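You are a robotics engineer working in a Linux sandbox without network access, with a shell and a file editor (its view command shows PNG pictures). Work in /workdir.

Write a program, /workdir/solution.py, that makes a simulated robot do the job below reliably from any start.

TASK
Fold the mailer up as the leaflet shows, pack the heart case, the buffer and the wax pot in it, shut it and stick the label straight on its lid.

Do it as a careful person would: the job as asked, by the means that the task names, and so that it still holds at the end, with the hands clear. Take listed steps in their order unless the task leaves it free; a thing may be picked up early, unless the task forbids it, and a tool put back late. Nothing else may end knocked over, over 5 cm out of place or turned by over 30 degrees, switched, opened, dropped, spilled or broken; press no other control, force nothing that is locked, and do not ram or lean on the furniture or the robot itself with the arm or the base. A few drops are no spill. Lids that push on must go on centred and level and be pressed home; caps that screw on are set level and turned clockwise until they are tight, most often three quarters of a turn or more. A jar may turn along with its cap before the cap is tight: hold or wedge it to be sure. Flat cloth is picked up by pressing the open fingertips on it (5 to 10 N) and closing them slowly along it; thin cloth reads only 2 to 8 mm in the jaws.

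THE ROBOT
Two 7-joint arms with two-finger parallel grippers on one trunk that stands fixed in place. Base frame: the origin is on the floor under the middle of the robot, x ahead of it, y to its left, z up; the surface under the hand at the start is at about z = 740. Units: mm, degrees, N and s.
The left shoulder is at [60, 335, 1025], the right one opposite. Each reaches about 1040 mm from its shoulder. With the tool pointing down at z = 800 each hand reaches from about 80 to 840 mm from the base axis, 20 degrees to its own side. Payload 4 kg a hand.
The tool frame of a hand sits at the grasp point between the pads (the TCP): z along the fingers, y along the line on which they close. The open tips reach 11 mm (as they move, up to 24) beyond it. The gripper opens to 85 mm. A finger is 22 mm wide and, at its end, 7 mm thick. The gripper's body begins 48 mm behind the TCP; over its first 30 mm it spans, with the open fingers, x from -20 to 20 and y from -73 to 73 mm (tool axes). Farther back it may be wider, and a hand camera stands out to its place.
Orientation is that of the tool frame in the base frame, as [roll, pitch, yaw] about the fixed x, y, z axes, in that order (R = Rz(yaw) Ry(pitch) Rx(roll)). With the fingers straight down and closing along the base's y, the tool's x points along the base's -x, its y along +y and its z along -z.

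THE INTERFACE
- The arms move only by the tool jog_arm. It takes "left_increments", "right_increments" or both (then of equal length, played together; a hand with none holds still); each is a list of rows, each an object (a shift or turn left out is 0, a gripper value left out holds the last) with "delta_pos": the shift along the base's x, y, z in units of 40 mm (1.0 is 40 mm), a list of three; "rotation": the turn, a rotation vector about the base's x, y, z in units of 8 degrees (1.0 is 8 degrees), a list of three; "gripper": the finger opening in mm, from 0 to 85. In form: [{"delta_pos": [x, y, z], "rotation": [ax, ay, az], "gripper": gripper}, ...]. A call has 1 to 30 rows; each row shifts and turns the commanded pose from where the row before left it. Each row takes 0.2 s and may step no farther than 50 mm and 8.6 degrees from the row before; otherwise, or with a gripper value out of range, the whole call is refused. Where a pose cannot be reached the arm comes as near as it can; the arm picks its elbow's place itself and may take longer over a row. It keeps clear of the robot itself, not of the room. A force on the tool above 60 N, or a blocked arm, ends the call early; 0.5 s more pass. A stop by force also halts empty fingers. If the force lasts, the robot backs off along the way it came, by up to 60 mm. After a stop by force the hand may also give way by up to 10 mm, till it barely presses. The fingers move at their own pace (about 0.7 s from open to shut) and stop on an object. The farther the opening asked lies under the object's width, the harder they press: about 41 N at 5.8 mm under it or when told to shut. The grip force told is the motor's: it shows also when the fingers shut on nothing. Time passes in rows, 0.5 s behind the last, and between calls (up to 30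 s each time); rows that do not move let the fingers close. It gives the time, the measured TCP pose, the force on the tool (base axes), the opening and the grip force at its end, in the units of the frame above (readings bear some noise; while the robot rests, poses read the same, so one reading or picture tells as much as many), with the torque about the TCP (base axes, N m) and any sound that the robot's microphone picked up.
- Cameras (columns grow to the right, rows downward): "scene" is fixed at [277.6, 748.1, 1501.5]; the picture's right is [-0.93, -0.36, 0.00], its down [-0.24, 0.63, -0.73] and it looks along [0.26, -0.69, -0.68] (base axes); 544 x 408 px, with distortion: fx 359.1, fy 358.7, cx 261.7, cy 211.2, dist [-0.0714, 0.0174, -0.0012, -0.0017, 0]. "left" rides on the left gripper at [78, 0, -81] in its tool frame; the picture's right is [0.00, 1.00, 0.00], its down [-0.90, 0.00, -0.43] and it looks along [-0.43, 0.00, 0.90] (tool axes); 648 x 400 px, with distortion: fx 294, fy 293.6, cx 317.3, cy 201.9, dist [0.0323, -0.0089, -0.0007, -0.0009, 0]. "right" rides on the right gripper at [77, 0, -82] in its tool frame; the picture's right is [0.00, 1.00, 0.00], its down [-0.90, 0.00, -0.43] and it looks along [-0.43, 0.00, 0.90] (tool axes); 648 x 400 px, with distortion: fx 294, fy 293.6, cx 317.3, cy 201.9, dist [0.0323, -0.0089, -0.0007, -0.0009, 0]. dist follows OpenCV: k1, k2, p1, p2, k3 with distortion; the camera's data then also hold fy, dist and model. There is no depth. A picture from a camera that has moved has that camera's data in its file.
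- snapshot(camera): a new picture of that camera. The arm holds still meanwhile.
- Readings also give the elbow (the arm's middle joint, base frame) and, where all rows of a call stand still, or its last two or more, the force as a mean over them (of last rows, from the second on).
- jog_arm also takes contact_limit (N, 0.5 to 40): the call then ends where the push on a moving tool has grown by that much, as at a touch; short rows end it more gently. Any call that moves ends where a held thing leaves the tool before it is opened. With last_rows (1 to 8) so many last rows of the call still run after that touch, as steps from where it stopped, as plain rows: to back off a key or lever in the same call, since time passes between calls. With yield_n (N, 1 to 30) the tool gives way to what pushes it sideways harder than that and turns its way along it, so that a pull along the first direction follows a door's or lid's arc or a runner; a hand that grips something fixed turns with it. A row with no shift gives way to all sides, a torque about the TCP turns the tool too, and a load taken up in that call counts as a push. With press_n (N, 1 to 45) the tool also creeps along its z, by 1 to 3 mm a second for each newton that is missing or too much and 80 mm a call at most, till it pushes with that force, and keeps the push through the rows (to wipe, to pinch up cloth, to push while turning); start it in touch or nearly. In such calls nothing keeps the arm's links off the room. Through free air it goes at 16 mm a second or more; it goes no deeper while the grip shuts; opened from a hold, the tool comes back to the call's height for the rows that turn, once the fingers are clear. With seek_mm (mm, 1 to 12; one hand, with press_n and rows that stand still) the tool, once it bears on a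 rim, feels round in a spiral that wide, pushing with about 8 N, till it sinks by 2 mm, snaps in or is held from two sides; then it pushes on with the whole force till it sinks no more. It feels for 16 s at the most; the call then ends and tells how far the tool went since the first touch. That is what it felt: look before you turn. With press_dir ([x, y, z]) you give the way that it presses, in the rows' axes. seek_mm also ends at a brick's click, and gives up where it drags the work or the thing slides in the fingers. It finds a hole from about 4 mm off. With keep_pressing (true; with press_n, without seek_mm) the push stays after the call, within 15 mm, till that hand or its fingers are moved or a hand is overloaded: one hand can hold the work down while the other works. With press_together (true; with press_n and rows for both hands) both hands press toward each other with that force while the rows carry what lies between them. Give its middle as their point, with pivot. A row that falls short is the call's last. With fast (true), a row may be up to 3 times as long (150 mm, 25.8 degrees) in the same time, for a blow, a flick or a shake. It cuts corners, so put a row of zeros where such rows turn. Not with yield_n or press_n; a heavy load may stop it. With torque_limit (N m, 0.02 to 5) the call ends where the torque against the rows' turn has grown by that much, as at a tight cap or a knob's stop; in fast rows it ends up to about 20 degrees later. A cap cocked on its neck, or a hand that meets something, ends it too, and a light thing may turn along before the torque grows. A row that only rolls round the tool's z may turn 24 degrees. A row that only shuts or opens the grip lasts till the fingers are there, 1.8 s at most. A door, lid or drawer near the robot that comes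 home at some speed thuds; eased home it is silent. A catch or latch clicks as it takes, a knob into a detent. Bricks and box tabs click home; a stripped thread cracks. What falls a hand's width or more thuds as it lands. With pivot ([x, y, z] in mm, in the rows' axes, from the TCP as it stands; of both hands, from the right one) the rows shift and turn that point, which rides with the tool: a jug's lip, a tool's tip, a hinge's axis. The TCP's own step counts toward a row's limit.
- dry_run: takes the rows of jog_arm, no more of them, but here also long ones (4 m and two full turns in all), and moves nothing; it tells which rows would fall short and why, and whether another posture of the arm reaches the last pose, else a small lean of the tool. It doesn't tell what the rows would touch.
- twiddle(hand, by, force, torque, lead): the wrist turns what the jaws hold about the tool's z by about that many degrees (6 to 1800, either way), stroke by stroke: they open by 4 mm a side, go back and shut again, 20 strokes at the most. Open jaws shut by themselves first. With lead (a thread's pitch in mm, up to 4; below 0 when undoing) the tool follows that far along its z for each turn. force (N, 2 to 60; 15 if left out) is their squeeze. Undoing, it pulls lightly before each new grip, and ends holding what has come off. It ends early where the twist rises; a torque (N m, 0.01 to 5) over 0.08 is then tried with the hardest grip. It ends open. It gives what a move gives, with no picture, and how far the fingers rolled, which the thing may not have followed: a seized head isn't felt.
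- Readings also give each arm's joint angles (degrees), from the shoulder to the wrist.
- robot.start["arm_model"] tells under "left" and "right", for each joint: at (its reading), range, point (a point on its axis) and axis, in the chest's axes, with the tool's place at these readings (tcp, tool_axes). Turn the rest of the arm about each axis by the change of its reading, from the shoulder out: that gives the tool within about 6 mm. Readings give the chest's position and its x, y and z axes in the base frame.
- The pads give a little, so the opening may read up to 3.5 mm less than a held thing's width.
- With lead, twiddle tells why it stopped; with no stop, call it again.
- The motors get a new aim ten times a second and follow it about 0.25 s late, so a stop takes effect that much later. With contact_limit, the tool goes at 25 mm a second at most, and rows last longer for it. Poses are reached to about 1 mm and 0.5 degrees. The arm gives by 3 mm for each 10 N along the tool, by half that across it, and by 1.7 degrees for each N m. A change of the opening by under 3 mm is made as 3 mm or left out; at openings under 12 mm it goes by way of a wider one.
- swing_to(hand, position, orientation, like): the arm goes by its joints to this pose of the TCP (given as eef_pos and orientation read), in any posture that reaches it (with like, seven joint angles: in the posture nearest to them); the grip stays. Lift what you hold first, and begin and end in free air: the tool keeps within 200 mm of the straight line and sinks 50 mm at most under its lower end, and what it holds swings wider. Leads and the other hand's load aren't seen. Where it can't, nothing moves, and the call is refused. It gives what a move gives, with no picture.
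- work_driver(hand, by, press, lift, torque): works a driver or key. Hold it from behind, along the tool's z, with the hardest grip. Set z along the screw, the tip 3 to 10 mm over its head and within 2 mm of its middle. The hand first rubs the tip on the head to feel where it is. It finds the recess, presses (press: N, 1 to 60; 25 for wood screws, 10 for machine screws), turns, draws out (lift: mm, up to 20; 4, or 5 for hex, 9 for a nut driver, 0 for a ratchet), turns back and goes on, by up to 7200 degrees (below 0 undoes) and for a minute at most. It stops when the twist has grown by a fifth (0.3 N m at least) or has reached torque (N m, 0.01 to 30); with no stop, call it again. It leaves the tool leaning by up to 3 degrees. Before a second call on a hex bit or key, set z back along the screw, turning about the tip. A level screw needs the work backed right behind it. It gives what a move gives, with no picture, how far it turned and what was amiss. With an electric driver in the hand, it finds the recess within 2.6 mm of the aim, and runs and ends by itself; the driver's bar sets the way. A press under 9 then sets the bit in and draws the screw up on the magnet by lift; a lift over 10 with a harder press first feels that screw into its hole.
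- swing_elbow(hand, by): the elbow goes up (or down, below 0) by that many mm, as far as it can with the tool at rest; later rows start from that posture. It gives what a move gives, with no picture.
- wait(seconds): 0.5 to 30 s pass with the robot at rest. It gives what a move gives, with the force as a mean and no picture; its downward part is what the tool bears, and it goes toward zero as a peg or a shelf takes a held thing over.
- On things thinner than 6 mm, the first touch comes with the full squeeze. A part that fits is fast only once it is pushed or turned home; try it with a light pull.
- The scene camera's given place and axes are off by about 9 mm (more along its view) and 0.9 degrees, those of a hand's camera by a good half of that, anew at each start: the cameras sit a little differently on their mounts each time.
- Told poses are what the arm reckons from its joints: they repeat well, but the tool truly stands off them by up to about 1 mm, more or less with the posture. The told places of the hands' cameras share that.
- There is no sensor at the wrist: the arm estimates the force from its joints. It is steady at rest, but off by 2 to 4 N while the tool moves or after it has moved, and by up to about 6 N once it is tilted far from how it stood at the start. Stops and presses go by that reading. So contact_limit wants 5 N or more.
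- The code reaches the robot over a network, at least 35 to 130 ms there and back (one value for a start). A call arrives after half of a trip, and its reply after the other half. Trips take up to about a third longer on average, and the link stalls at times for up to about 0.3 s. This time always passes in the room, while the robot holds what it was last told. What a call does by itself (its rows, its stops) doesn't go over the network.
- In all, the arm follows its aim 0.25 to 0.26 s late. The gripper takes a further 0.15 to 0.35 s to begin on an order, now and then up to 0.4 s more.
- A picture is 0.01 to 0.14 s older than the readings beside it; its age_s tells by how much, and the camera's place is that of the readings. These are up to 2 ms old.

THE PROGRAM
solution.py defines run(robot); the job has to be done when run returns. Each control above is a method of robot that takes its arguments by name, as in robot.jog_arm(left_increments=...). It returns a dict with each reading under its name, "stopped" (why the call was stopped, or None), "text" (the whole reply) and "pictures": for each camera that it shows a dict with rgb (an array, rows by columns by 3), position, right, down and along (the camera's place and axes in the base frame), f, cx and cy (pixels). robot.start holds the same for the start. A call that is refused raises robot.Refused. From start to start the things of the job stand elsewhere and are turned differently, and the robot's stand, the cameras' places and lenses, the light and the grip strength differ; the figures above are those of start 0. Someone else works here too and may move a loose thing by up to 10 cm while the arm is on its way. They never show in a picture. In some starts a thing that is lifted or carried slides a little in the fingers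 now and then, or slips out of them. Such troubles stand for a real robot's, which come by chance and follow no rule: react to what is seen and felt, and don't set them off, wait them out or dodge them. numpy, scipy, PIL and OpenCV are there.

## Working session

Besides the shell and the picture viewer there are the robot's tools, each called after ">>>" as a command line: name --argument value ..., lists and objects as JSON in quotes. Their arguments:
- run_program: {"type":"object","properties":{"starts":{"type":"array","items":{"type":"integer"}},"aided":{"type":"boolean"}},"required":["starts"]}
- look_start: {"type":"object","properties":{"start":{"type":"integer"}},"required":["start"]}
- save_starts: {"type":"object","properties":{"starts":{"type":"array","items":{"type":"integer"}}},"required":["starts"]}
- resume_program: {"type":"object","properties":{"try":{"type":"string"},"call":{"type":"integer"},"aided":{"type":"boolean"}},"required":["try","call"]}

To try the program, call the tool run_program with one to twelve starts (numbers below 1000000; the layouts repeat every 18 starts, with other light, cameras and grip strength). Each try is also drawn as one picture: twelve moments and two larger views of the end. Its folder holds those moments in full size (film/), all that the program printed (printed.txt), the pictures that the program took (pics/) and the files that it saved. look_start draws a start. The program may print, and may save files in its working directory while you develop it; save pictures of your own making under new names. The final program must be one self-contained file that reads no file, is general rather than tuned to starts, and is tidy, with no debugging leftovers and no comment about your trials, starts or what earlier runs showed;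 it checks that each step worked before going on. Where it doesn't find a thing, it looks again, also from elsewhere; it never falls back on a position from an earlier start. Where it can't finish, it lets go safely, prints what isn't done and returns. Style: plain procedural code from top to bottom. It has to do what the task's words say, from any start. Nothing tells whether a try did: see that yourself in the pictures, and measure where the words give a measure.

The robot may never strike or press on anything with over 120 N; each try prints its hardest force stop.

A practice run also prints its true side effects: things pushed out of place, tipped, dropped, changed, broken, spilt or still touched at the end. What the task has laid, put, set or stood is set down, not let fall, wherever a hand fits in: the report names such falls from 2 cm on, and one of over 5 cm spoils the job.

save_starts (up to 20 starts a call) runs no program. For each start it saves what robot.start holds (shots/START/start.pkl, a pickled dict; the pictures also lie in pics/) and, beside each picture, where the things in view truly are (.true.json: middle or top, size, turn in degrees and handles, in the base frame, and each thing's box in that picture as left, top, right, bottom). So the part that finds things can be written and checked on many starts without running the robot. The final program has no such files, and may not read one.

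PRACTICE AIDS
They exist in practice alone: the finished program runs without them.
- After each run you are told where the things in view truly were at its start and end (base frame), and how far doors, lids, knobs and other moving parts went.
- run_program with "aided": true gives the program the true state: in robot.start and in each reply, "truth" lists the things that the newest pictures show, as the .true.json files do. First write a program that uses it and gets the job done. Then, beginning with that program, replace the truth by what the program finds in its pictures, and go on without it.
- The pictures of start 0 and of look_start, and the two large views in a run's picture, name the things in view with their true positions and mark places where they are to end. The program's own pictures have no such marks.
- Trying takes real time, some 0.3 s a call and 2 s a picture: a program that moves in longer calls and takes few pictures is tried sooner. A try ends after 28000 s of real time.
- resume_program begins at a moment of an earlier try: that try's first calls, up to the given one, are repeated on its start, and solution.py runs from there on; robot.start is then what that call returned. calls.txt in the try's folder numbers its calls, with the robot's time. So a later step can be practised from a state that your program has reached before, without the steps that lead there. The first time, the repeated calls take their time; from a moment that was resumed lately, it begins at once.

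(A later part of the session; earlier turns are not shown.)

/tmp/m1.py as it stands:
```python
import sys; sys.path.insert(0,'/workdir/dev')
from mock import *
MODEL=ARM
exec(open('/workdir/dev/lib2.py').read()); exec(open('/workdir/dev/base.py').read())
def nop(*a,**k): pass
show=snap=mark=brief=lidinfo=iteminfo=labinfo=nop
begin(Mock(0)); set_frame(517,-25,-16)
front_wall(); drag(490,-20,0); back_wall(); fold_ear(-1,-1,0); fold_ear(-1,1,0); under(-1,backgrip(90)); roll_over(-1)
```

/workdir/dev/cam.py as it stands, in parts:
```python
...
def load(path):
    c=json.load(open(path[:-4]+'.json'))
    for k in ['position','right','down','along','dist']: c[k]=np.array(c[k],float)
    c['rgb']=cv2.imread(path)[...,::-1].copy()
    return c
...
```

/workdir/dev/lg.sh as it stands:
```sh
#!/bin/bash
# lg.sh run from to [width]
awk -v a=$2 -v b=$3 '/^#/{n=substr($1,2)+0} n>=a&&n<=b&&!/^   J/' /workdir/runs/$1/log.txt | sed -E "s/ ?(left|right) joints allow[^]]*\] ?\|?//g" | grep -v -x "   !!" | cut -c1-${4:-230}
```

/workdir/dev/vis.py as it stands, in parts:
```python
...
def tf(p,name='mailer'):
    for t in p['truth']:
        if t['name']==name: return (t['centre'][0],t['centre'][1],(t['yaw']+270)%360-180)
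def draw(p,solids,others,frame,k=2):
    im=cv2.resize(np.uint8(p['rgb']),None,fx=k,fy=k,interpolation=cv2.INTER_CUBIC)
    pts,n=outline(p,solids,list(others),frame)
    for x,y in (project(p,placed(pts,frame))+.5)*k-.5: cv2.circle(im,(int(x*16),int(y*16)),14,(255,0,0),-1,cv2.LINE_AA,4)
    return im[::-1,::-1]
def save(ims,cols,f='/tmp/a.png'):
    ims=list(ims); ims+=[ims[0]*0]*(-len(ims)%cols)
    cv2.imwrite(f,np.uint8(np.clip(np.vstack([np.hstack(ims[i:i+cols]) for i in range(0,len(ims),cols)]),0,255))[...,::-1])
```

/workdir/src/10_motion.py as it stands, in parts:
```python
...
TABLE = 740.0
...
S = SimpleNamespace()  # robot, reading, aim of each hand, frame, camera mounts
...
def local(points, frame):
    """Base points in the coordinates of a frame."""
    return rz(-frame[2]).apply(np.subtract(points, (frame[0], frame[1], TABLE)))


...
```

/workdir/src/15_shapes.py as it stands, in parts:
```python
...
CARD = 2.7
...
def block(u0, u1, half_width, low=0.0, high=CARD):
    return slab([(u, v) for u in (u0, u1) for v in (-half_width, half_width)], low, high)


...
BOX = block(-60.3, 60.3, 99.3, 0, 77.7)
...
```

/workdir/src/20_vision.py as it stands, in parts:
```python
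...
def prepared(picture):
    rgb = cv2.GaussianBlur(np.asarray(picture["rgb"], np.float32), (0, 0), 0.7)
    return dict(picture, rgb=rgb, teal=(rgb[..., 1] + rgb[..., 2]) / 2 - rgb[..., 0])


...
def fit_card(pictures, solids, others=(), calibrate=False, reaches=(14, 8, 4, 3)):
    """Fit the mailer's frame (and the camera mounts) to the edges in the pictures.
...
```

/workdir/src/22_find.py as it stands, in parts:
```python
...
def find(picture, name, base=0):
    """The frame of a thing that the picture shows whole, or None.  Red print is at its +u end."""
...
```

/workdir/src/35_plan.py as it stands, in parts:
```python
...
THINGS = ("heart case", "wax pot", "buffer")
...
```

```bash
cd /workdir; n=$(grep 'MARK shut_lid' runs/068_start0/log.txt | awk '{print $3}'); dev/lg.sh 068_start0 $n 400 190 | grep -v smooth_label; python - <<'E'
import pickle,glob
for f in sorted(glob.glob('/workdir/runs/06[89]*/mark_pack*.pkl')):
    n,d=pickle.load(open(f,'rb')); print(f,n,d['frame'])
E
cat dev/vis.py; sed -n 1,60p dev/kin.py
```

```text
#120 pic left pack
MARK shut_lid10 120
#121 t242 fold_wings: L[-49.3,170.9,180.6] g0.0 F[2,1,-3] R[-20.2,-169.1,209.2] g36.1 F[1,1,1] gap320/501 |[516,-13,741]5/0 lbe=90 lfe=90 liw=99 low=90 lwt=81 rlw=1 row=90 rwt=79
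#122 t243 fold_wings: L[-50.1,170.7,180.3] g0.0 F[2,2,-4] R[-20.1,-169.2,209.2] g36.1 F[1,1,0] gap320/500 |[516,-13,741]5/0 lbe=90 lfe=90 liw=99 low=90 lwt=81 rlw=1 row=90 rwt=79
#123 t245 take_corner: L[-50.0,170.9,180.2] g0.0 F[2,2,-4] R[59.3,-56.3,171.1] g36.1 F[-1,-1,0] gap231/425 |[516,-13,741]5/0 bw=89 lwt=81 rbe=90 riw=100 rlw=1 row=90 rwt=79
#124 t248 take_corner: L[-50.0,170.5,180.3] g0.0 F[2,2,-4] R[59.4,-55.9,170.5] g2.9 F[-2,-2,1] gap236/425 |[516,-13,741]5/0 bw=89 lwt=81 rbe=90 riw=100 rlw=1 row=90 rwt=79
#125 t250 fold_wing: L[83.5,132.2,135.8] g0.0 F[2,3,-4] R[60.1,-55.1,170.5] g2.9 F[-1,-1,0] gap183/442 |[517,-12,742]4/0 lbe=90 liw=99 low=90 lwt=81 rbe=90 rlw=1 rwt=79
#126 t253 fold_wing: L[43.6,42.5,136.3] g0.0 F[0,4,-4] R[61.4,-55.7,170.6] g2.9 F[0,0,1] gap98/354 |[519,-12,742]4/0 bw=90 lbe=90 liw=99 llw=172 low=90 lwt=81 rlw=1 rwt=79
#127 t258 fold_wing: L[43.5,42.4,136.3] g0.0 F[0,4,-4] R[61.3,-55.7,170.7] g3.3 F[0,0,1] gap97/354 |[519,-12,742]4/0 bw=90 lbe=90 liw=99 llw=172 low=90 lwt=81 rwt=79
#128 t260 fold_wing: L[-0.1,159.1,150.8] g0.0 F[3,1,-6] R[60.0,-55.0,170.6] g2.9 F[-2,0,1] gap213/463 |[517,-12,742]4/0 lbe=90 lfe=90 liw=99 llw=100 low=90 lwt=81 rwt=79
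#129 t263 fold_wings: L[10.6,170.3,220.1] g36.1 F[3,2,-4] R[60.0,-55.0,170.6] g2.9 F[-1,0,1] gap218/428 |[517,-12,742]4/0 bw=90 llw=100 rbe=90 rfe=90 riw=100 row=90 rwt=79
#130 t265 take_corner: L[59.0,57.8,172.8] g36.1 F[3,2,-4] R[60.0,-55.0,170.6] g2.9 F[-1,1,0] gap102/317 |[517,-12,742]4/0 lbe=90 liw=99 llw=100 lwt=81 rbe=90 riw=100 rwt=79
#131 t266 take_corner: L[59.1,57.3,172.1] g2.9 F[3,1,-4] R[59.8,-54.9,170.6] g2.9 F[-2,1,0] gap100/317 |[517,-12,742]4/0 lbe=90 liw=99 llw=100 lwt=81 rbe=90 riw=100 rwt=79
#132 t268 fold_wings: L[59.0,57.2,172.1] g2.9 F[3,1,-4] R[59.8,-55.3,170.8] g29.9 F[-1,1,0] gap101/317 |[517,-12,742]5/0 lbe=90 liw=99 llw=100 lwt=81 rbe=90 riw=100 rwt=79
#133 t270 fold_wings: L[59.0,57.3,172.1] g3.3 F[3,2,-2] R[10.9,-188.6,198.5] g0.0 F[-2,1,1] gap240/468 |[517,-12,742]4/0 bw=90 lbe=90 liw=99 llw=100 low=90 lwt=81 rwt=79
#134 t273 fold_wing: L[59.1,57.1,172.1] g3.3 F[3,2,-3] R[84.5,-130.2,135.0] g0.0 F[-1,1,0] gap184/441 |[517,-12,742]4/0 lbe=90 llw=100 lwt=81 rbe=90 riw=100 row=90 rwt=79
#135 t277 fold_wing: L[61.0,58.5,172.4] g3.3 F[5,4,-3] R[44.8,-40.3,134.6] g0.0 F[-4,1,0] gap99/354 |[520,-11,742]5/0 bw=90 llw=100 lwt=81 rbe=90 riw=100 rlw=172 row=90 rwt=79
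#136 t281 fold_wing: L[60.9,58.6,172.4] g3.3 F[4,4,-3] R[45.1,-40.2,134.5] g0.0 F[-4,1,0] gap99/354 |[520,-11,742]5/0 bw=90 llw=100 lwt=81 rbe=90 riw=100 rlw=172 row=90 rwt=79
#137 t283 fold_wing: L[59.3,57.5,172.2] g3.3 F[3,2,-3] R[0.6,-158.0,149.1] g0.0 F[-1,1,-1] gap214/466 |[518,-12,742]5/0 llw=100 lwt=81 rbe=90 rfe=90 riw=100 rlw=100 row=90 rwt=79
MARK crease_tuck_flap11 137
#138 t285 crease_tuck_flap: L[59.3,57.8,172.2] g3.3 F[4,2,-3] R[-14.2,-98.9,76.7] g14.1 F[0,1,0] gap159/336 |[518,-11,742]5/0 llw=100 lwt=81 rbe=90 rfe=90 riw=100 rlw=100 row=90 rwt=79
#139 t286 crease_tuck_flap: L[59.1,57.7,172.2] g2.9 F[4,2,-3] R[-13.8,-98.4,71.6] g15.6 F[-8,-4,30] gap160/337 |[518,-11,741]5/0 llw=100 lwt=81 rbe=90 rfe=90 riw=86 rlw=100 row=90 rwt=94
#140 t287 crease_tuck_flap: L[58.6,57.6,172.7] g24.0 F[3,2,-3] R[-13.7,-98.4,71.6] g15.6 F[-7,-4,30] gap157/335 |[518,-11,741]5/0 llw=100 lwt=81 rbe=90 rfe=90 riw=86 rlw=100 row=90 rwt=94
#141 t289 crease_tuck_flap: L[58.3,58.2,240.2] g29.9 F[4,3,-5] R[-13.6,-98.3,71.6] g15.6 F[-7,-3,30] gap174/316 |[518,-11,741]5/0 fw=89 llw=100 rbe=90 rfe=90 riw=86 rlw=100 row=90 rwt=94
#142 t291 crease_tuck_flap: L[58.7,57.7,240.4] g2.9 F[3,3,-5] R[-13.6,-98.3,71.6] g15.6 F[-7,-3,30] gap177/318 |[518,-11,741]5/0 fw=89 llw=100 rbe=90 rfe=90 riw=86 rlw=100 row=90 rwt=94
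#143 t296 crease_tuck_flap: L[17.5,58.2,191.7] g2.9 F[2,4,-2] R[-13.4,-97.9,71.6] g15.6 F[-6,-3,29] gap155/328 |[518,-11,741]5/0 llw=100 lwt=81 lid=-2 rbe=90 rfe=90 riw=86 rlw=100 row=90 rwt
#144 t298 crease_tuck_flap: L[25.7,58.2,223.2] g2.9 F[3,3,-4] R[-13.4,-97.9,71.6] g15.6 F[-6,-3,29] gap162/318 |[518,-11,741]5/0 fw=90 llw=100 rbe=90 rfe=90 riw=86 rlw=100 row=90 rwt=94 tf=5
#145 t299 crease_tuck_flap: L[25.6,58.2,222.9] g24.0 F[3,2,-6] R[-13.3,-97.9,71.6] g15.6 F[-6,-3,29] gap159/316 |[518,-11,741]5/0 fw=90 llw=100 rbe=90 rfe=90 riw=86 rlw=100 row=90 rwt=94 tf=
#146 t304 crease_tuck_flap: L[71.6,-0.4,240.3] g44.0 F[0,0,1] R[-13.1,-97.9,71.5] g16.1 F[-5,-1,29] gap117/159 |[519,-11,741]5/0 bw=90 fw=90 rbe=90 rfe=90 riw=86 rlw=100 row=90 rwt=94 tf=50
#147 t308 tuck_in: L[-13.4,-0.2,123.4] g49.9 F[-3,1,3] R[-13.0,-97.8,71.6] g16.1 F[-5,-1,29] gap41/161 |[519,-11,741]5/0 fw=90 llw=100 lid=46 rbe=90 rfe=90 riw=86 rlw=100 row=90 rwt=94 tf=10
#148 t310 tuck_in: L[-22.8,-0.5,97.7] g48.0 F[-2,2,1] R[-12.9,-97.8,71.6] g16.1 F[-5,-1,29] gap30/176 |[519,-11,741]5/0 fw=90 llw=100 lid=63 rbe=90 rfe=90 riw=86 rlw=100 row=90 rwt=94 tf=114
#149 t312 tuck_in: L[-31.2,0.0,100.6] g48.8 F[3,1,-1] R[-12.9,-97.7,71.5] g16.1 F[-5,-1,29] gap32/173 |[519,-11,741]5/0 fw=89 llw=100 lid=65 rbe=90 rfe=90 riw=86 rlw=100 row=90 rwt=94 tf=106
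#150 t313 tuck_in: L[-41.4,-0.2,96.5] g51.9 F[2,1,0] R[-12.9,-97.7,71.5] g16.1 F[-5,-1,29] gap29/173 |[519,-11,741]5/0 fw=89 llw=100 lid=72 rbe=90 rfe=90 riw=86 rlw=100 row=90 rwt=94 tf=103
#151 t315 tuck_in: L[-41.0,-0.5,82.7] g51.9 F[8,4,17] R[-12.9,-97.7,71.5] g16.1 F[-5,-1,29] gap13/176 |[519,-11,741]5/0 fw=89 llw=100 lid=83 rbe=90 rfe=90 riw=86 rlw=104 row=90 rwt=94 tf=96
#152 t318 tuck_in: L[-42.5,-0.6,81.5] g51.7 F[6,4,16] R[-12.9,-97.7,71.5] g16.1 F[-5,-1,29] gap12/177 |[519,-11,741]5/0 fw=89 llw=100 lid=84 rbe=90 rfe=90 riw=86 rlw=108 row=90 rwt=94 tf=95
#153 t319 tuck_in: L[-50.8,-0.4,99.2] g49.3 F[0,0,-2] R[-12.8,-97.7,71.5] g16.1 F[-5,-1,30] gap27/171 |[519,-11,741]5/0 fw=89 llw=100 lid=84 rbe=90 rfe=90 riw=86 rlw=110 row=90 rwt=94 tf=95
#154 t322 shut_lid: L[20.1,150.0,200.7] g85.1 F[1,1,-4] R[-12.8,-97.7,71.5] g16.1 F[-5,-1,30] gap215/362 |[519,-11,741]5/0 bw=91 fw=89 lid=84 rbe=90 rfe=90 riw=86 rlw=110 row=90 rwt=94 tf=95
#155 t324 shut_lid: L[20.6,149.9,200.2] g85.1 F[1,1,-4] R[1.2,-117.3,198.4] g85.1 F[1,1,0] gap171/336 |[518,-12,741]4/0 llw=100 low=90 lwt=81 lid=84 rbe=90 rfe=90 riw=86 rlw=110 row=90 rwt=9
#156 pic right refit
   fit [519.5 -14.2   4.6] 0.62 (518.0, -12.0, 4.0)
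MARK stick_label12 156
#157 t326 look_closely: L[18.7,151.1,200.2] g85.1 F[1,1,-3] R[94.8,-374.9,194.6] g85.1 F[0,0,1] gap396/465 |[518,-12,741]4/0 bw=91 lbe=90 lfe=90 liw=99 llw=100 low=90 lwt=81 lid=84 tf=95
#158 pic right look_closely
   find label [ 691.9 -386.8   25.2] ([691.0, -386.0, 815.0], -65.0, 0)
   choose_swivel 0
#159 t329 peel_label: L[73.5,545.6,200.1] g85.1 F[2,1,-4] R[-65.1,35.8,88.2] g31.9 F[1,3,3] gap439/556 |[518,-12,741]4/0 bw=91 lbe=90 lfe=90 liw=99 llw=100 low=90 lwt=81 lid=84 tf=95
#160 t330 peel_label: L[73.5,545.6,200.1] g85.1 F[2,1,-4] R[-24.4,36.1,79.3] g31.9 F[0,1,3] gap422/546 |[518,-12,741]4/0 bw=91 lbe=90 lfe=90 liw=99 llw=100 low=90 lwt=81 lid=84 tf=95
#161 t331 peel_label: L[73.5,545.6,200.1] g85.1 F[2,1,-4] R[-23.7,36.2,80.3] g0.4 F[2,2,5] gap422/546 |[518,-12,741]4/0 bw=91 lbe=90 lfe=90 liw=99 llw=100 low=90 lwt=81 lid=84 tf=95
#162 t333 peel_label: L[73.5,545.6,200.2] g85.1 F[2,0,-4] R[-18.9,36.1,84.9] g0.4 F[-2,3,-1] gap391/477 |[518,-12,741]4/0 bw=91 lbe=90 lfe=90 liw=99 llw=100 low=90 lwt=81 lid=84 tf=95
#163 t338 peel_label: L[73.5,545.6,200.0] g85.1 F[2,0,-4] R[10.1,35.8,210.0] g0.4 F[1,0,1] gap392/513 |[518,-12,741]4/0 bw=91 lbe=90 lfe=90 liw=99 llw=100 low=90 lwt=81 lid=84 tf=95
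MARK lay_label13 163
#164 t340 lay_label: L[29.9,89.3,109.2] g0.0 F[2,3,-3] R[15.6,17.5,160.3] g0.4 F[-1,-1,2] gap56/168 |[518,-12,741]4/0 bw=91 lbe=90 lfe=90 liw=99 llw=100 low=90 lwt=81 lid=84 rwt=94 tf=95
#165 t342 lay_label: L[16.2,77.6,83.0] g0.0 F[7,9,18] R[15.2,16.9,159.5] g0.4 F[-1,0,1] gap58/148 |[517,-16,741]4/0 bw=91 fw=89 lbe=90 lfe=90 liw=99 llw=100 low=90 lwt=81 lid=85 tf=95
#166 t346 lay_label: L[15.7,77.2,81.8] g0.0 F[7,8,16] R[-21.2,17.2,87.9] g0.4 F[-3,1,4] gap44/189 |[516,-16,741]4/0 fw=89 lbe=90 lfe=90 liw=99 llw=100 low=90 lwt=81 lid=87 rlw=116 tf=93
#167 t348 lay_label: L[34.3,13.6,81.6] g0.0 F[0,8,14] R[-20.8,16.5,85.1] g0.4 F[-2,1,-1] gap36/147 |[517,-17,741]4/0 bw=91 fw=89 lbe=90 lfe=90 liw=99 llw=100 low=90 lwt=81 lid=90 tf=90
#168 t350 lay_label: L[34.2,12.9,81.2] g0.0 F[0,6,12] R[-24.0,16.8,89.3] g12.1 F[1,1,1] gap32/146 |[516,-17,741]4/0 bw=90 fw=89 lbe=90 lfe=90 liw=98 llw=100 low=90 lwt=81 lid=91 tf=89
#169 t351 lay_label: L[34.4,12.7,81.2] g0.0 F[0,6,12] R[-36.3,16.7,103.2] g12.1 F[1,0,2] gap40/148 |[516,-17,741]4/0 bw=90 fw=89 lbe=90 lfe=90 liw=98 llw=100 low=90 lwt=81 lid=91 tf=88
#170 t353 lay_label: L[34.4,12.7,81.2] g0.0 F[1,6,12] R[-59.7,16.7,128.5] g12.1 F[-1,1,1] gap53/149 |[516,-17,741]4/0 bw=90 fw=89 lbe=90 lfe=90 liw=98 llw=100 low=90 lwt=81 lid=92 tf=88
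#171 t355 lay_label: L[10.0,73.2,80.1] g0.0 F[0,2,13] R[-60.0,16.6,128.7] g12.1 F[0,0,1] gap73/181 |[516,-17,741]4/0 bw=90 fw=89 lbe=90 lfe=90 liw=90 llw=100 low=90 lwt=91 lid=92 tf=88
#184 pic right stick_label
   find label [522.3 -33.5   5.1] ([521.0, -33.0, 816.0], -85.0, 2)
/workdir/runs/068_start0/mark_pack6.pkl 82 (np.float64(517.4050491111298), np.float64(-13.052610643888125), np.float64(4.511377398557782))
/workdir/runs/068_start10/mark_pack7.pkl 89 (np.float64(488.8093649817589), np.float64(-50.25399911790376), np.float64(4.689859512790299))
/workdir/runs/069_start17/mark_pack8.pkl 95 (np.float64(451.2937741750948), 147, 4)
/workdir/runs/069_start2/mark_pack8.pkl 102 (np.float64(482.88613488911085), 17, -4)
import glob,pickle,sys
for f in sorted(glob.glob('/workdir/src/*.py')): exec(open(f).read())
np.set_printoptions(suppress=True,linewidth=200,precision=2)
S.mount={h:np.zeros(6) for h in HANDS}
def pics(d): return [prepared(pickle.load(open(f,'rb'))) for f in sorted(glob.glob(f'/workdir/runs/{d}/pic*.pkl'))]
def tf(p,name='mailer'):
    for t in p['truth']:
        if t['name']==name: return (t['centre'][0],t['centre'][1],(t['yaw']+270)%360-180)
def draw(p,solids,others,frame,k=2):
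    im=cv2.resize(np.uint8(p['rgb']),None,fx=k,fy=k,interpolation=cv2.INTER_CUBIC)
    pts,n=outline(p,solids,list(others),frame)
    for x,y in (project(p,placed(pts,frame))+.5)*k-.5: cv2.circle(im,(int(x*16),int(y*16)),14,(255,0,0),-1,cv2.LINE_AA,4)
    return im[::-1,::-1]
def save(ims,cols,f='/tmp/a.png'):
    ims=list(ims); ims+=[ims[0]*0]*(-len(ims)%cols)
    cv2.imwrite(f,np.uint8(np.clip(np.vstack([np.hstack(ims[i:i+cols]) for i in range(0,len(ims),cols)]),0,255))[...,::-1])
import numpy as np
from scipy.spatial.transform import Rotation as Rot
def rotm(ax,a):
    K=np.array([[0,-ax[2],ax[1]],[ax[2],0,-ax[0]],[-ax[1],ax[0],0]]);return np.eye(3)+np.sin(a)*K+(1-np.cos(a))*K@K
def fk(m,q,chest=np.array([0,0,1025.])):
    R=np.eye(3);t=np.zeros(3);pts=[];axs=[]
    for a0,p,ax,a in zip(m['at'],m['point'],m['axis'],q):
        p=R@np.array(p)+t; ax=R@(np.array(ax)/np.linalg.norm(ax)); pts.append(p+chest);axs.append(ax)
        r=rotm(ax,np.radians(a-a0)); R=r@R; t=r@(t-p)+p
    return np.array(pts),np.array(axs),R@np.array(m['tcp'])+t+chest,R@np.array(m['tool_axes']).T
def reach_(g): return np.sqrt(57**2-(g/2-6)**2)-32.7
def hand_spheres(g):
    """(x,y,z,r) in the tool frame"""
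    t=reach_(g);s=[]
    for sg in(-1,1):
        for z in(4,12,20,28,36):
            for x in(-7,0,7): s.append((x,sg*(g/2+3.5),t-z,4))
            if z>4:
                for x in(-5,5): s.append((x,sg*(g/2+8),t-z,5))
        a=np.array([sg*(g/2+25),t-52]); b=np.array([sg*(55+8*g/85),-65-25*g/85]); c=np.array([sg*(g/2+10),t-45]); d=np.array([sg*13,-80])
        for f in np.linspace(0,1,5):
            for x in(-9,9):
                p=a+(b-a)*f; s.append((x,p[0],p[1],9))
                p=c+(d-c)*f; s.append((x*1.3,p[0],p[1],7))
    s+=[(0,y,-70,19) for y in(-15,15)]+[(0,y,-88,19) for y in(-23,0,23)]
    s+=[(0,0,-z,40) for z in(135,160,185,210,235,260,285)]+[(x,y,-112,10) for x,y in[(28,0),(-28,0),(20,20),(20,-20),(-20,20),(-20,-20),(0,28),(0,-28)]]
    s+=[(-48,y,-z,11) for y in(-10,10) for z in(96,115)]
    s+=[(84,0,-101,19),(62,0,-115,7),(48,0,-121,7)]+[(62,y,-158,19) for y in(-28,0,28)]
    return np.array(s,float)
def arm_spheres(pts):
    s=[]
    for i,j,r in[(1,3,48),(3,5,44)]:
        for f in np.linspace(0,1,9): s.append((*(pts[i]+(pts[j]-pts[i])*f),r+(8 if f in(0,1) else 0)))
    return np.array(s)
def spheres(m,q,g,p=None,R=None):
    pts,_,p0,R0=fk(m,q)
    if p is None: p,R=p0,R0
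    h=hand_spheres(g); h[:,:3]=h[:,:3]@R.T+p
    return h,arm_spheres(pts)
def gap(a,b):
    return (np.linalg.norm(a[:,None,:3]-b[None,:,:3],axis=2)-a[:,None,3]-b[None,:,3]).min()
def clearance(model,r):
    o={}
    for h in('left','right'):
        o[h]=spheres(model[h],r[h+'_joint angles'],r[h+'_opening'],np.array(r[h+'_eef_pos']),Rot.from_euler('xyz',r[h+'_orientation'],degrees=True).as_matrix())
    L,R=o['left'],o['right']
    return gap(L[0],R[0]),min(gap(L[1],R[1]),gap(L[0],R[1]),gap(L[1],R[0]))
```

```bash
cd /workdir; cat dev/mock.py; cat dev/m1.py
```

```text
"""kinematic mock of the robot: min-norm IK with soft limit avoidance"""
import sys,pickle,numpy as np
sys.path.insert(0,'/workdir/dev')
from kin import *
ARM=pickle.load(open('/workdir/shots/0/start.pkl','rb'))['arm_model']
LO=np.array([r[0] for r in ARM['left']['range']]); HI=np.array([r[1] for r in ARM['left']['range']])
def ik(hand,p1,r1,q,it=25,push=0.0,pref=None):
    q=np.array(q,float)
    for i in range(it):
        pts,axs,p,R=fk(ARM[hand],q)
        e=np.r_[(p1-p)/300,(r1*Rot.from_matrix(R).inv()).as_rotvec()]
        if i>2 and np.linalg.norm(e)<3e-4: break
        J=np.vstack([np.cross(axs,p-pts).T/300,axs.T])
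        W=np.ones(7)
        for k in range(2):
            Jw=J*W; Ji=(Jw.T@np.linalg.inv(Jw@Jw.T+1e-4*np.eye(6)))*W[:,None]; dq=Ji@e
            W=np.where(((q>=HI-1e-6)&(dq>0))|((q<=LO+1e-6)&(dq<0)),0.02,W)
        if i<2:
            g=np.clip((LO+12-q),0,None)-np.clip(q-(HI-12),0,None)
            dq+=(np.eye(7)-Ji@J)@np.radians(g)*push
        if pref is not None and i<it-8: dq+=(np.eye(7)-Ji@J)@np.radians(np.array(pref)-q)*0.3
        dq*=min(1,0.3/(abs(dq).max()+1e-9)); q=np.clip(q+np.degrees(dq),LO,HI)
    return q,np.linalg.norm(e[:3])*300+np.degrees(np.linalg.norm(e[3:])),pts
class Mock:
    class Refused(Exception): pass
    def __init__(s,start=0,verbose=True):
        st=pickle.load(open(f'/workdir/shots/{start}/start.pkl','rb')); s.start=st; s.t=0; s.v=verbose; s.q={}; s.p={}; s.hist=[]; s.n=0
        for h in('left','right'):
            s.q[h]=np.array(st[h+'_joint angles']); s.p[h]=[np.array(st[h+'_eef_pos']),Rot.from_euler('xyz',st[h+'_orientation'],degrees=True),85.]
    def reply(s):
        r={'stopped':None,'text':'click, click','time_s':s.t}
        for h,(p,R,g) in s.p.items():
            r.update({h+'_eef_pos':p.tolist(),h+'_orientation':R.as_euler('xyz',degrees=True).tolist(),h+'_opening':max(g,3),h+'_joint angles':s.q[h],h+'_wrist_force':[0,0,0],h+'_finger_force':0})
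        return r
    def who(s):
        f=sys._getframe(2)
        while f.f_code.co_name in('move','grip','pause','swing','look'): f=f.f_back
        return f.f_code.co_name+':'+str(f.f_lineno)
    def jog_arm(s,**kw):
        n=len(next(iter(kw.values()))); err={'left':0,'right':0}; gp=[999,999]; who=s.who()
        for i in range(n):
            for h in('left','right'):
                if h+'_increments' not in kw: continue
                row={'delta_pos':[0,0,0],'rotation':[0,0,0],**kw[h+'_increments'][i]}; P=s.p[h]
                assert np.linalg.norm(row['delta_pos'])<=1.25 and np.linalg.norm(row['rotation'])*8<=8.6 and 0<=row['gripper']<=85,row
                s.p[h]=P=[P[0]+np.array(row['delta_pos'])*40,Rot.from_rotvec(np.array(row['rotation'])*8,degrees=True)*P[1],row['gripper']]
                s.q[h],e,pts=ik(h,P[0],P[1],s.q[h],push=0.5); err[h]=max(err[h],e)
            gp=np.minimum(gp,clearance(ARM,s.reply()))
            s.hist.append((who,{h:(*s.p[h],s.q[h].copy()) for h in s.p}))
        s.t+=n*0.2+0.6; s.n+=1
        bad=max(err.values())>1 or gp[0]<8 or gp[1]<15
        if s.v or bad: print(f'{who} t{s.t:.0f}',*[h[0]+str(np.round(s.q[h]).astype(int).tolist()).replace(' ','')+(f' ERR{err[h]:.0f}' if err[h]>1 else '') for h in s.q],'gap%.0f/%.0f'%tuple(gp))
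        return s.reply()
    def swing_to(s,hand,position,orientation,like):
        R=Rot.from_euler('xyz',orientation,degrees=True); s.p[hand]=[np.array(position),R,s.p[hand][2]]
        s.q[hand],e,_=ik(hand,np.array(position),R,like,it=60); s.t+=4
        if s.v or e>1: print('swing',hand,np.round(s.q[hand]).astype(int),f'{e:.1f}')
        return s.reply()
    def wait(s,seconds): s.t+=seconds; return s.reply()
# whole job on the kinematic mock with the true places
import sys,time; sys.path.insert(0,'/workdir/dev')
exec(open('/workdir/dev/vis.py').read())
import mock,io,contextlib,kin
from layouts import things
from multiprocessing import Pool
def truef(t,n): return (*t['centre'][:2],t['yaw']+(90 if n in('label','mailer') else 0))
def holds_card(h): return True
def holds(n): return True
def refit(*a,**k): return True
def packed():
    move(left=[at(-20, min(LANE, aim('left')[0][1]), 140, rz(40), 85), at(15, 0, 130, ry(-5), 85)]); return list(THINGS)
def look(h): return h
def trial(s):
    global find,search_blank,fit_card,clutter,free_spot,choose_place,choose_swivel
    T=things(s); W={n:truef(T[n],n) for n in [*SOLID,'mailer']}; notes=[]
    find=lambda p,n,base=0: W[n]
    search_blank=lambda p: W['mailer']
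    fit_card=lambda *a,**k: (W['mailer'],S.mount,1)
    ymax=max(W[n][1] for n in THINGS)+130
    clutter=lambda p: np.array([(x,ymax) for x in range(200,1000,10)])
    fs,cp,cs=ORIG
    def free_spot(n,place):
        p,lack=fs(n,place)
        if sys._getframe(1).f_code.co_name!='draw_aside': return p,lack
        notes.append(f'!{lack:.0f}'*int(lack>0)+f'{n[0]}{np.int32(W[n][:2]).tolist()}>{np.int32(p).tolist()}'.replace(' ','')); W[n]=(*p,W[n][2]); return p,lack
    def choose_place():
        t=time.time(); p=cp(); notes.append(f'{np.int32(W["mailer"]).tolist()}>{np.int32(p).tolist()}'.replace(' ','')); return p
    def choose_swivel(f):
        a=cs(f); notes.append(f'sw{a}'); return a
    M=mock.Mock(s,len(sys.argv)>2); out=io.StringIO()
    with contextlib.redirect_stdout(out): run(M)
    if len(sys.argv)>2: print("\n".join(l for l in out.getvalue().split("\n") if re.match(sys.argv[2],l)),flush=True); return s,notes,M.t,[]
    L=[l for l in out.getvalue().strip().split('\n') if not l.startswith(('The mailer','['))]
    for k,h in enumerate(HANDS):
        fl=[w for w,st in M.hist if st[h][3][5]<-12]
        if fl: notes.append(f'flip{h[0]}@{fl[0]}')
    return s,notes,M.t,[l if l.startswith(('Stop','swing')) else l.split()[0]+' '+' '.join(w for w in l.split()[2:] if w.startswith(('ERR','gap'))).replace('gap','g')+('L' if 'ERR' in l.split(' r[')[0] else 'R' if 'ERR' in l else '') for l in L]
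ORIG=free_spot,choose_place,choose_swivel
if __name__=='__main__':
    for s,notes,t,L in Pool(2).imap(trial,eval(sys.argv[1])): print(s,*notes,f't{t:.0f}','ok' if not L else f'\n    {len(L)}: '+'; '.join(L[:6]))
```

```bash
cd /workdir; cat > /tmp/v1.py <<'E'
exec(open('/workdir/dev/vis.py').read())
ims=[]
for run,n in [('068_start0',156),('069_start2',186),('069_start17',204),('069_start17',166)]:
    p=prepared(pickle.load(open(f'/workdir/runs/{run}/pic{n:03d}.pkl','rb'))); S.mount=p['mount']; S.frame=p['frame']
    ims.append(draw(p,[BOX],[],tf(p),1))
save(ims,2)
E
python /tmp/v1.py
```

```text
(no output)
```

View /tmp/a.png

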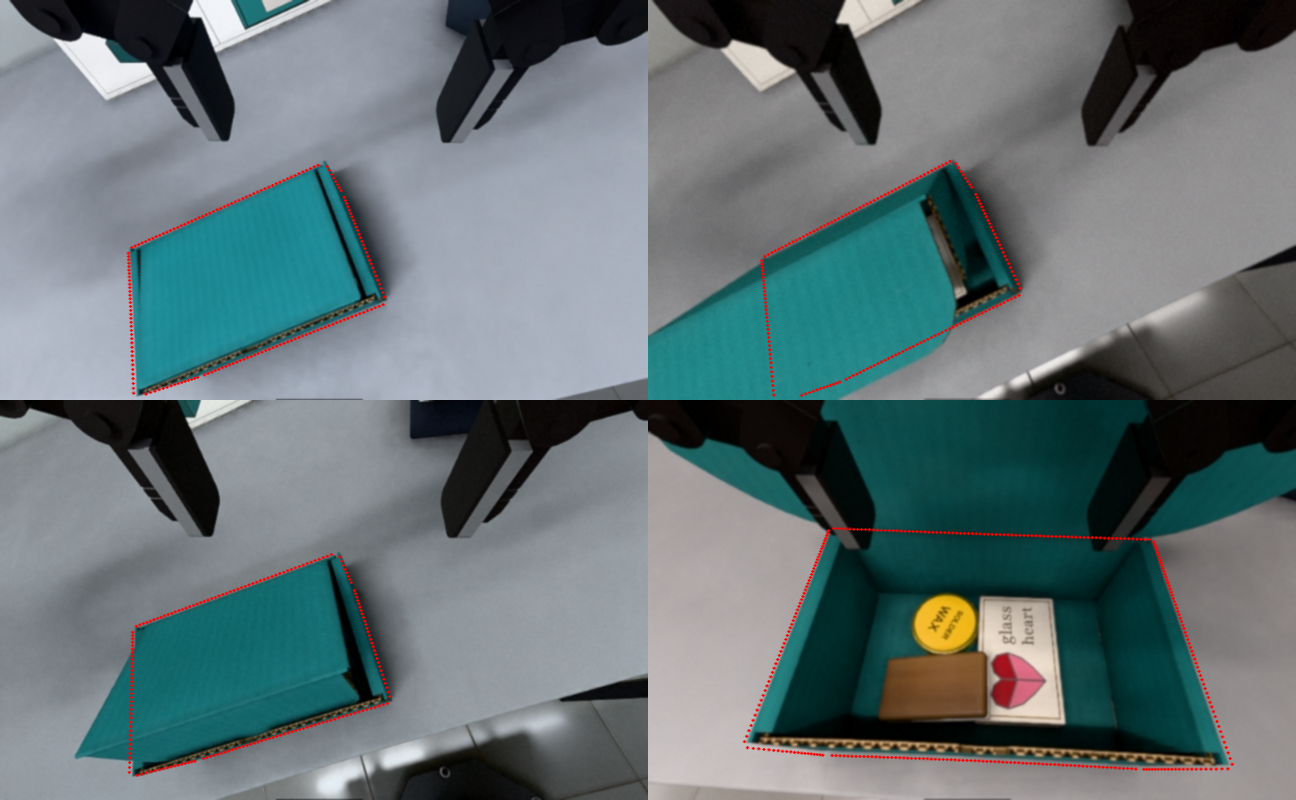

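```bash
cd /workdir; cat > /tmp/v1.py <<'E'
exec(open('/workdir/dev/vis.py').read())
import time
LID_UP=block(45,75,155,70,262)
ims=[]
for run,n in [('068_start0',120),('069_start2',149),('069_start17',166)]:
    p=prepared(pickle.load(open(f'/workdir/runs/{run}/pic{n:03d}.pkl','rb'))); S.mount=p['mount']; S.frame=p['frame']
    t=time.time(); f,_,sh=fit_card([p],[BOX],[LID_UP]); print(np.array(f),sh,tf(p),np.array(p['frame']),time.time()-t)
    ims.append(draw(p,[BOX],[LID_UP],f,1))
    for name in THINGS:
        r=find(p,name,CARD); t=[t for t in p['truth'] if t['name']==name]
        print('  ',name,r and local((*r[:2],TABLE),f)[:2],t and local(t[0]['centre'],tf(p)))
save(ims,2)
E
python /tmp/v1.py
```

```text
[516.84 -11.07   5.12] 0.740506329113924 (516.0, -13.0, 5.0) [517.41 -13.05   4.51] 0.1551353931427002
   heart case [  3.85 -53.1 ] [  4.43 -52.59  11.  ]
   wax pot None [27.91 20.65 11.  ]
   buffer [-21.7   27.67] [-19.56  28.81  11.  ]
[478.7    4.13  -4.04] 0.413953488372093 (480.0, 4.0, -4.0) [482.89  17.    -4.  ] 0.16173958778381348
   heart case [  4.94 -23.9 ] [  3.74 -24.8   11.  ]
   wax pot None [27.99 44.06 11.  ]
   buffer [-21.43  45.38] [-21.23  45.63  11.  ]
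[454.08 144.7    1.81] 0.45794392523364486 (452.0, 143.0, 2.0) [451.29 147.     4.  ] 0.17906928062438965
   heart case [  3.87 -24.69] [  4.19 -23.16  11.  ]
   wax pot [24.65 27.54] [25.03 29.14 11.  ]
   buffer [-21.91  30.  ] [-21.9   31.78  20.  ]
```

View /tmp/a.png

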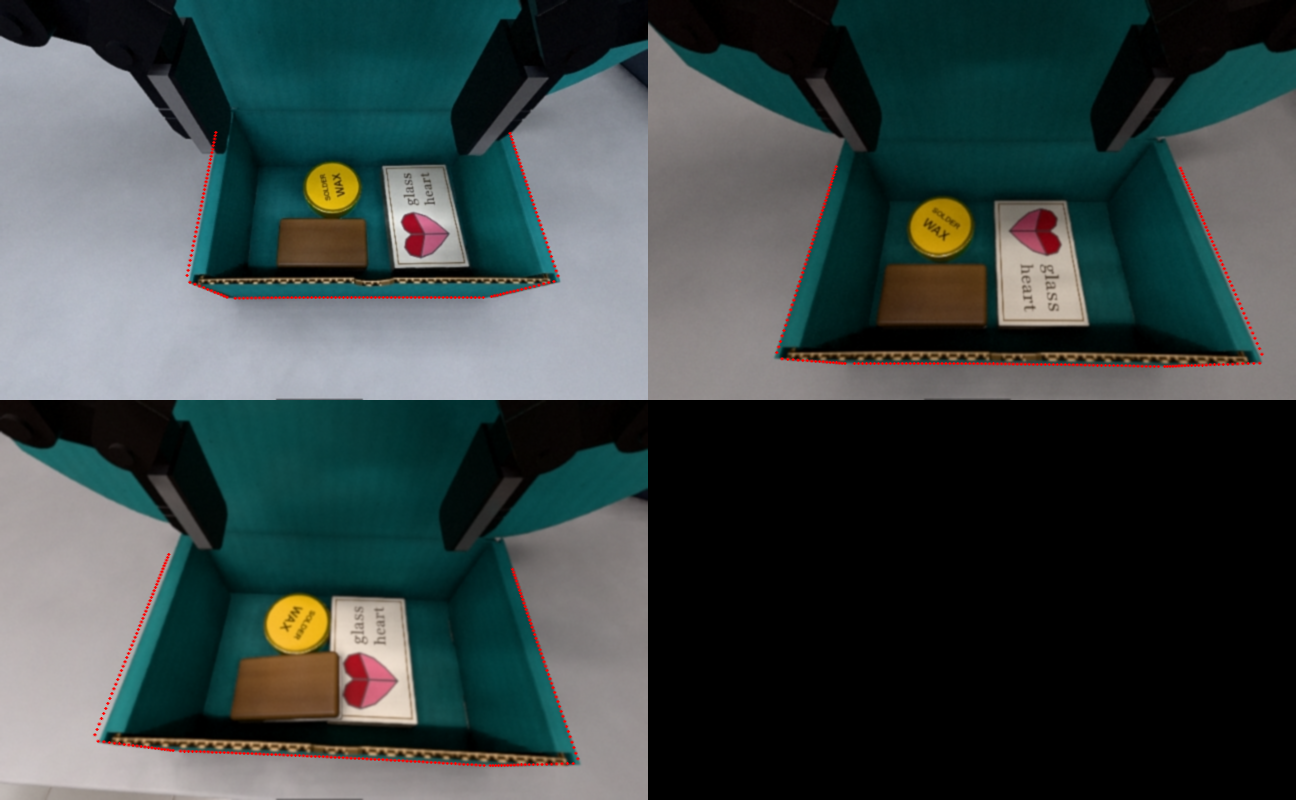

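```bash
cd /workdir; cat > /tmp/v1.py <<'E'
exec(open('/workdir/dev/vis.py').read())
LID_UP=block(45,75,155,70,262)
P=[(prepared(pickle.load(open(f'/workdir/runs/{run}/pic{n:03d}.pkl','rb'))),o) for run,n,o in [('068_start0',120,1),('069_start2',149,1),('069_start17',166,1),('068_start0',156,0),('068_start0',184,0),('069_start17',232,0)]]
for hw,hb,top,ul in [(99.3,99.3,77.7,60.3),(98,99.3,77.7,60.3),(97,99.3,77.7,60.3),(96,99.3,77.7,60.3),(97,98,77.7,60.3),(97,97,77.7,60.3),(97,97,77.7,59),(97,97,77.7,61.5),(97,97,77.7,63),(97,97,76,60.3),(97,97,79,60.3)]:
    B=np.vstack([block(-ul,ul,hb,0,1),block(-ul,ul,hw,top-1,top)]); out=[]
    for p,o in P:
        S.mount=p['mount']; S.frame=p['frame']
        f,_,sh=fit_card([p],[B],[LID_UP]*o); d=np.subtract(f,tf(p)); out.append('%4.1f %4.1f %.2f'%(d[0],d[1],sh))
    print(hw,hb,top,ul,' | '.join(out))
print([t for t in P[-1][0]['truth'] if 'mailer' in t['name']][:3])
E
python /tmp/v1.py
```

```text
99.3 99.3 77.7 60.3  0.8  1.9 0.74 | -1.3  0.1 0.42 |  2.1  1.7 0.46 |  1.5 -2.2 0.62 |  2.8  0.4 0.69 |  2.2 -2.9 0.57
98 99.3 77.7 60.3  1.0  0.9 0.97 | -1.3  0.9 0.63 |  2.1  0.3 0.68 |  1.5 -1.1 0.67 |  2.8 -0.7 0.69 |  2.2 -1.8 0.61
97 99.3 77.7 60.3  1.0 -0.2 0.79 | -1.4 -0.2 0.44 |  2.1 -0.5 0.45 |  1.4 -0.3 0.66 |  2.9 -1.7 0.52 |  2.2 -1.2 0.56
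96 99.3 77.7 60.3  1.1 -1.2 0.78 | -1.1  3.3 0.42 |  2.2 -1.5 0.45 | -0.3 -0.3 0.60 |  2.9 -2.7 0.52 |  0.4 -0.8 0.53
97 98 77.7 60.3  1.0 -0.2 0.79 | -1.2  2.3 0.41 |  2.1 -0.5 0.45 | -0.3 -1.3 0.61 |  2.9 -1.7 0.53 |  0.3 -1.6 0.54
97 97 77.7 60.3  1.0 -0.2 0.79 | -1.2  2.3 0.42 |  2.1 -0.5 0.47 | -0.4 -1.1 0.51 |  2.8 -1.7 0.52 |  0.2 -1.9 0.52
97 97 77.7 59 -0.3 -0.3 0.79 | -2.7 -0.1 0.44 |  0.8 -0.5 0.46 | -0.1 -0.3 0.76 |  1.5 -1.8 0.78 |  0.8 -0.9 0.76
97 97 77.7 61.5  2.2 -0.1 0.79 | -0.2 -0.3 0.44 |  3.3 -0.4 0.46 | -3.0 -0.5 0.47 |  4.1 -1.6 0.52 |  0.0 -1.2 0.44
97 97 77.7 63  3.7  0.0 0.79 |  1.3 -0.4 0.44 |  4.8 -0.4 0.46 | -4.5 -0.7 0.48 |  5.6 -1.5 0.52 | -0.1 -0.1 0.37
97 97 76 60.3  1.1 -1.5 0.78 | -1.1  3.4 0.43 |  2.2 -1.8 0.46 |  1.2  1.5 0.50 |  2.8 -2.1 0.54 |  2.2  1.0 0.50
97 97 79 60.3  0.9  0.9 0.97 | -1.3  0.9 0.59 |  2.1  0.3 0.68 |  1.5 -1.5 0.58 |  2.8 -1.4 0.66 |  2.2 -2.6 0.54
[{'name': 'mailer', 'centre': [462.0, 136.0, 741.0], 'size': [196.0, 118.0, 3.0], 'yaw': -91.0, 'tilt': 0, 'foot_top_z': [740.0, 743.0]}, {'name': 'mailer inside', 'top': [466.0, 136.0, 743.0], 'size': [152.0, 91.0], 'yaw': -91.0}, {'name': 'mailer lid', 'centre': [463.0, 136.0, 814.0], 'moves': 'turns', 'axis': [-0.01, -1.0, 0.0], 'pivot': [520.0, 135.0, 816.0], 'now': 91.5, 'shut_open': [90.0, 0.0]}]
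```

```bash
cd /workdir; sed -i 's/^for hw,hb,top,ul in .*/for hw,hb,top,ul,ub in [(98,99,77.7,59,59),(98,98,77.7,59,59),(98,98,77.7,59,60),(98,98,77.7,60,59),(98,98,77.7,58,59),(98,98,77.7,59,58),(98,98,77,59,59),(98.5,98,77,59,59),(97.7,98,77.7,59,59),(97.5,97,77.7,58,58)]:/; s/block(-ul,ul,hb,0,1)/block(-ub,ub,hb,0,1)/; s/print(hw,hb,top,ul,/print(hw,hb,top,ul,ub,/; /truth/d' /tmp/v1.py; python /tmp/v1.py
```

```text
98 99 77.7 59 59 -0.3  0.8 0.98 | -2.6  1.0 0.64 |  0.8  0.2 0.67 | -0.0 -1.3 0.94 |  1.5 -0.8 0.95 |  0.8 -1.9 0.90
98 98 77.7 59 59 -0.4  0.8 0.97 | -2.6  1.0 0.64 |  0.8  0.2 0.68 | -0.0 -1.5 0.94 |  1.5 -0.8 0.95 |  0.7 -2.2 0.83
98 98 77.7 59 60  0.6  0.9 0.95 | -1.6  0.9 0.62 |  1.8  0.3 0.67 |  1.1 -1.4 0.92 |  2.5 -0.7 0.69 |  1.8 -2.2 0.56
98 98 77.7 60 59 -0.3  0.8 0.97 | -3.0 -5.6 0.20 |  0.8  0.2 0.68 |  0.1 -1.5 0.84 |  1.5 -0.8 0.69 |  0.9 -2.2 0.57
98 98 77.7 58 59 -0.4  0.8 0.95 | -2.6  1.0 0.63 |  0.8  0.2 0.67 |  0.4 -1.5 0.93 |  1.4 -0.8 0.96 |  0.8 -2.2 0.83
98 98 77.7 59 58 -1.3  0.8 0.97 | -3.5  1.1 0.62 | -0.2  0.2 0.68 | -0.6 -1.6 0.94 |  0.5 -0.9 0.96 | -0.1 -2.2 0.83
98 98 77 59 59 -0.3  0.2 0.79 | -2.5  1.8 0.41 |  0.8  0.1 0.68 |  0.1 -0.7 0.85 |  1.4 -1.0 0.95 |  0.8 -1.4 0.80
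98.5 98 77 59 59 -0.3  0.7 0.97 | -2.6  1.0 0.64 |  0.8  0.2 0.69 |  0.1 -1.3 0.91 |  1.4 -0.4 0.96 |  0.8 -1.9 0.83
97.7 98 77.7 59 59 -0.3  0.4 0.86 | -2.6  0.6 0.45 |  0.8  0.2 0.68 | -0.0 -1.2 0.90 |  1.5 -1.1 0.95 |  0.6 -2.0 0.83
97.5 97 77.7 58 58 -1.3  0.1 0.79 | -3.6  0.5 0.42 | -0.2  0.1 0.68 |  0.1 -0.8 0.75 |  0.6 -1.4 0.87 |  0.1 -1.5 0.76
```

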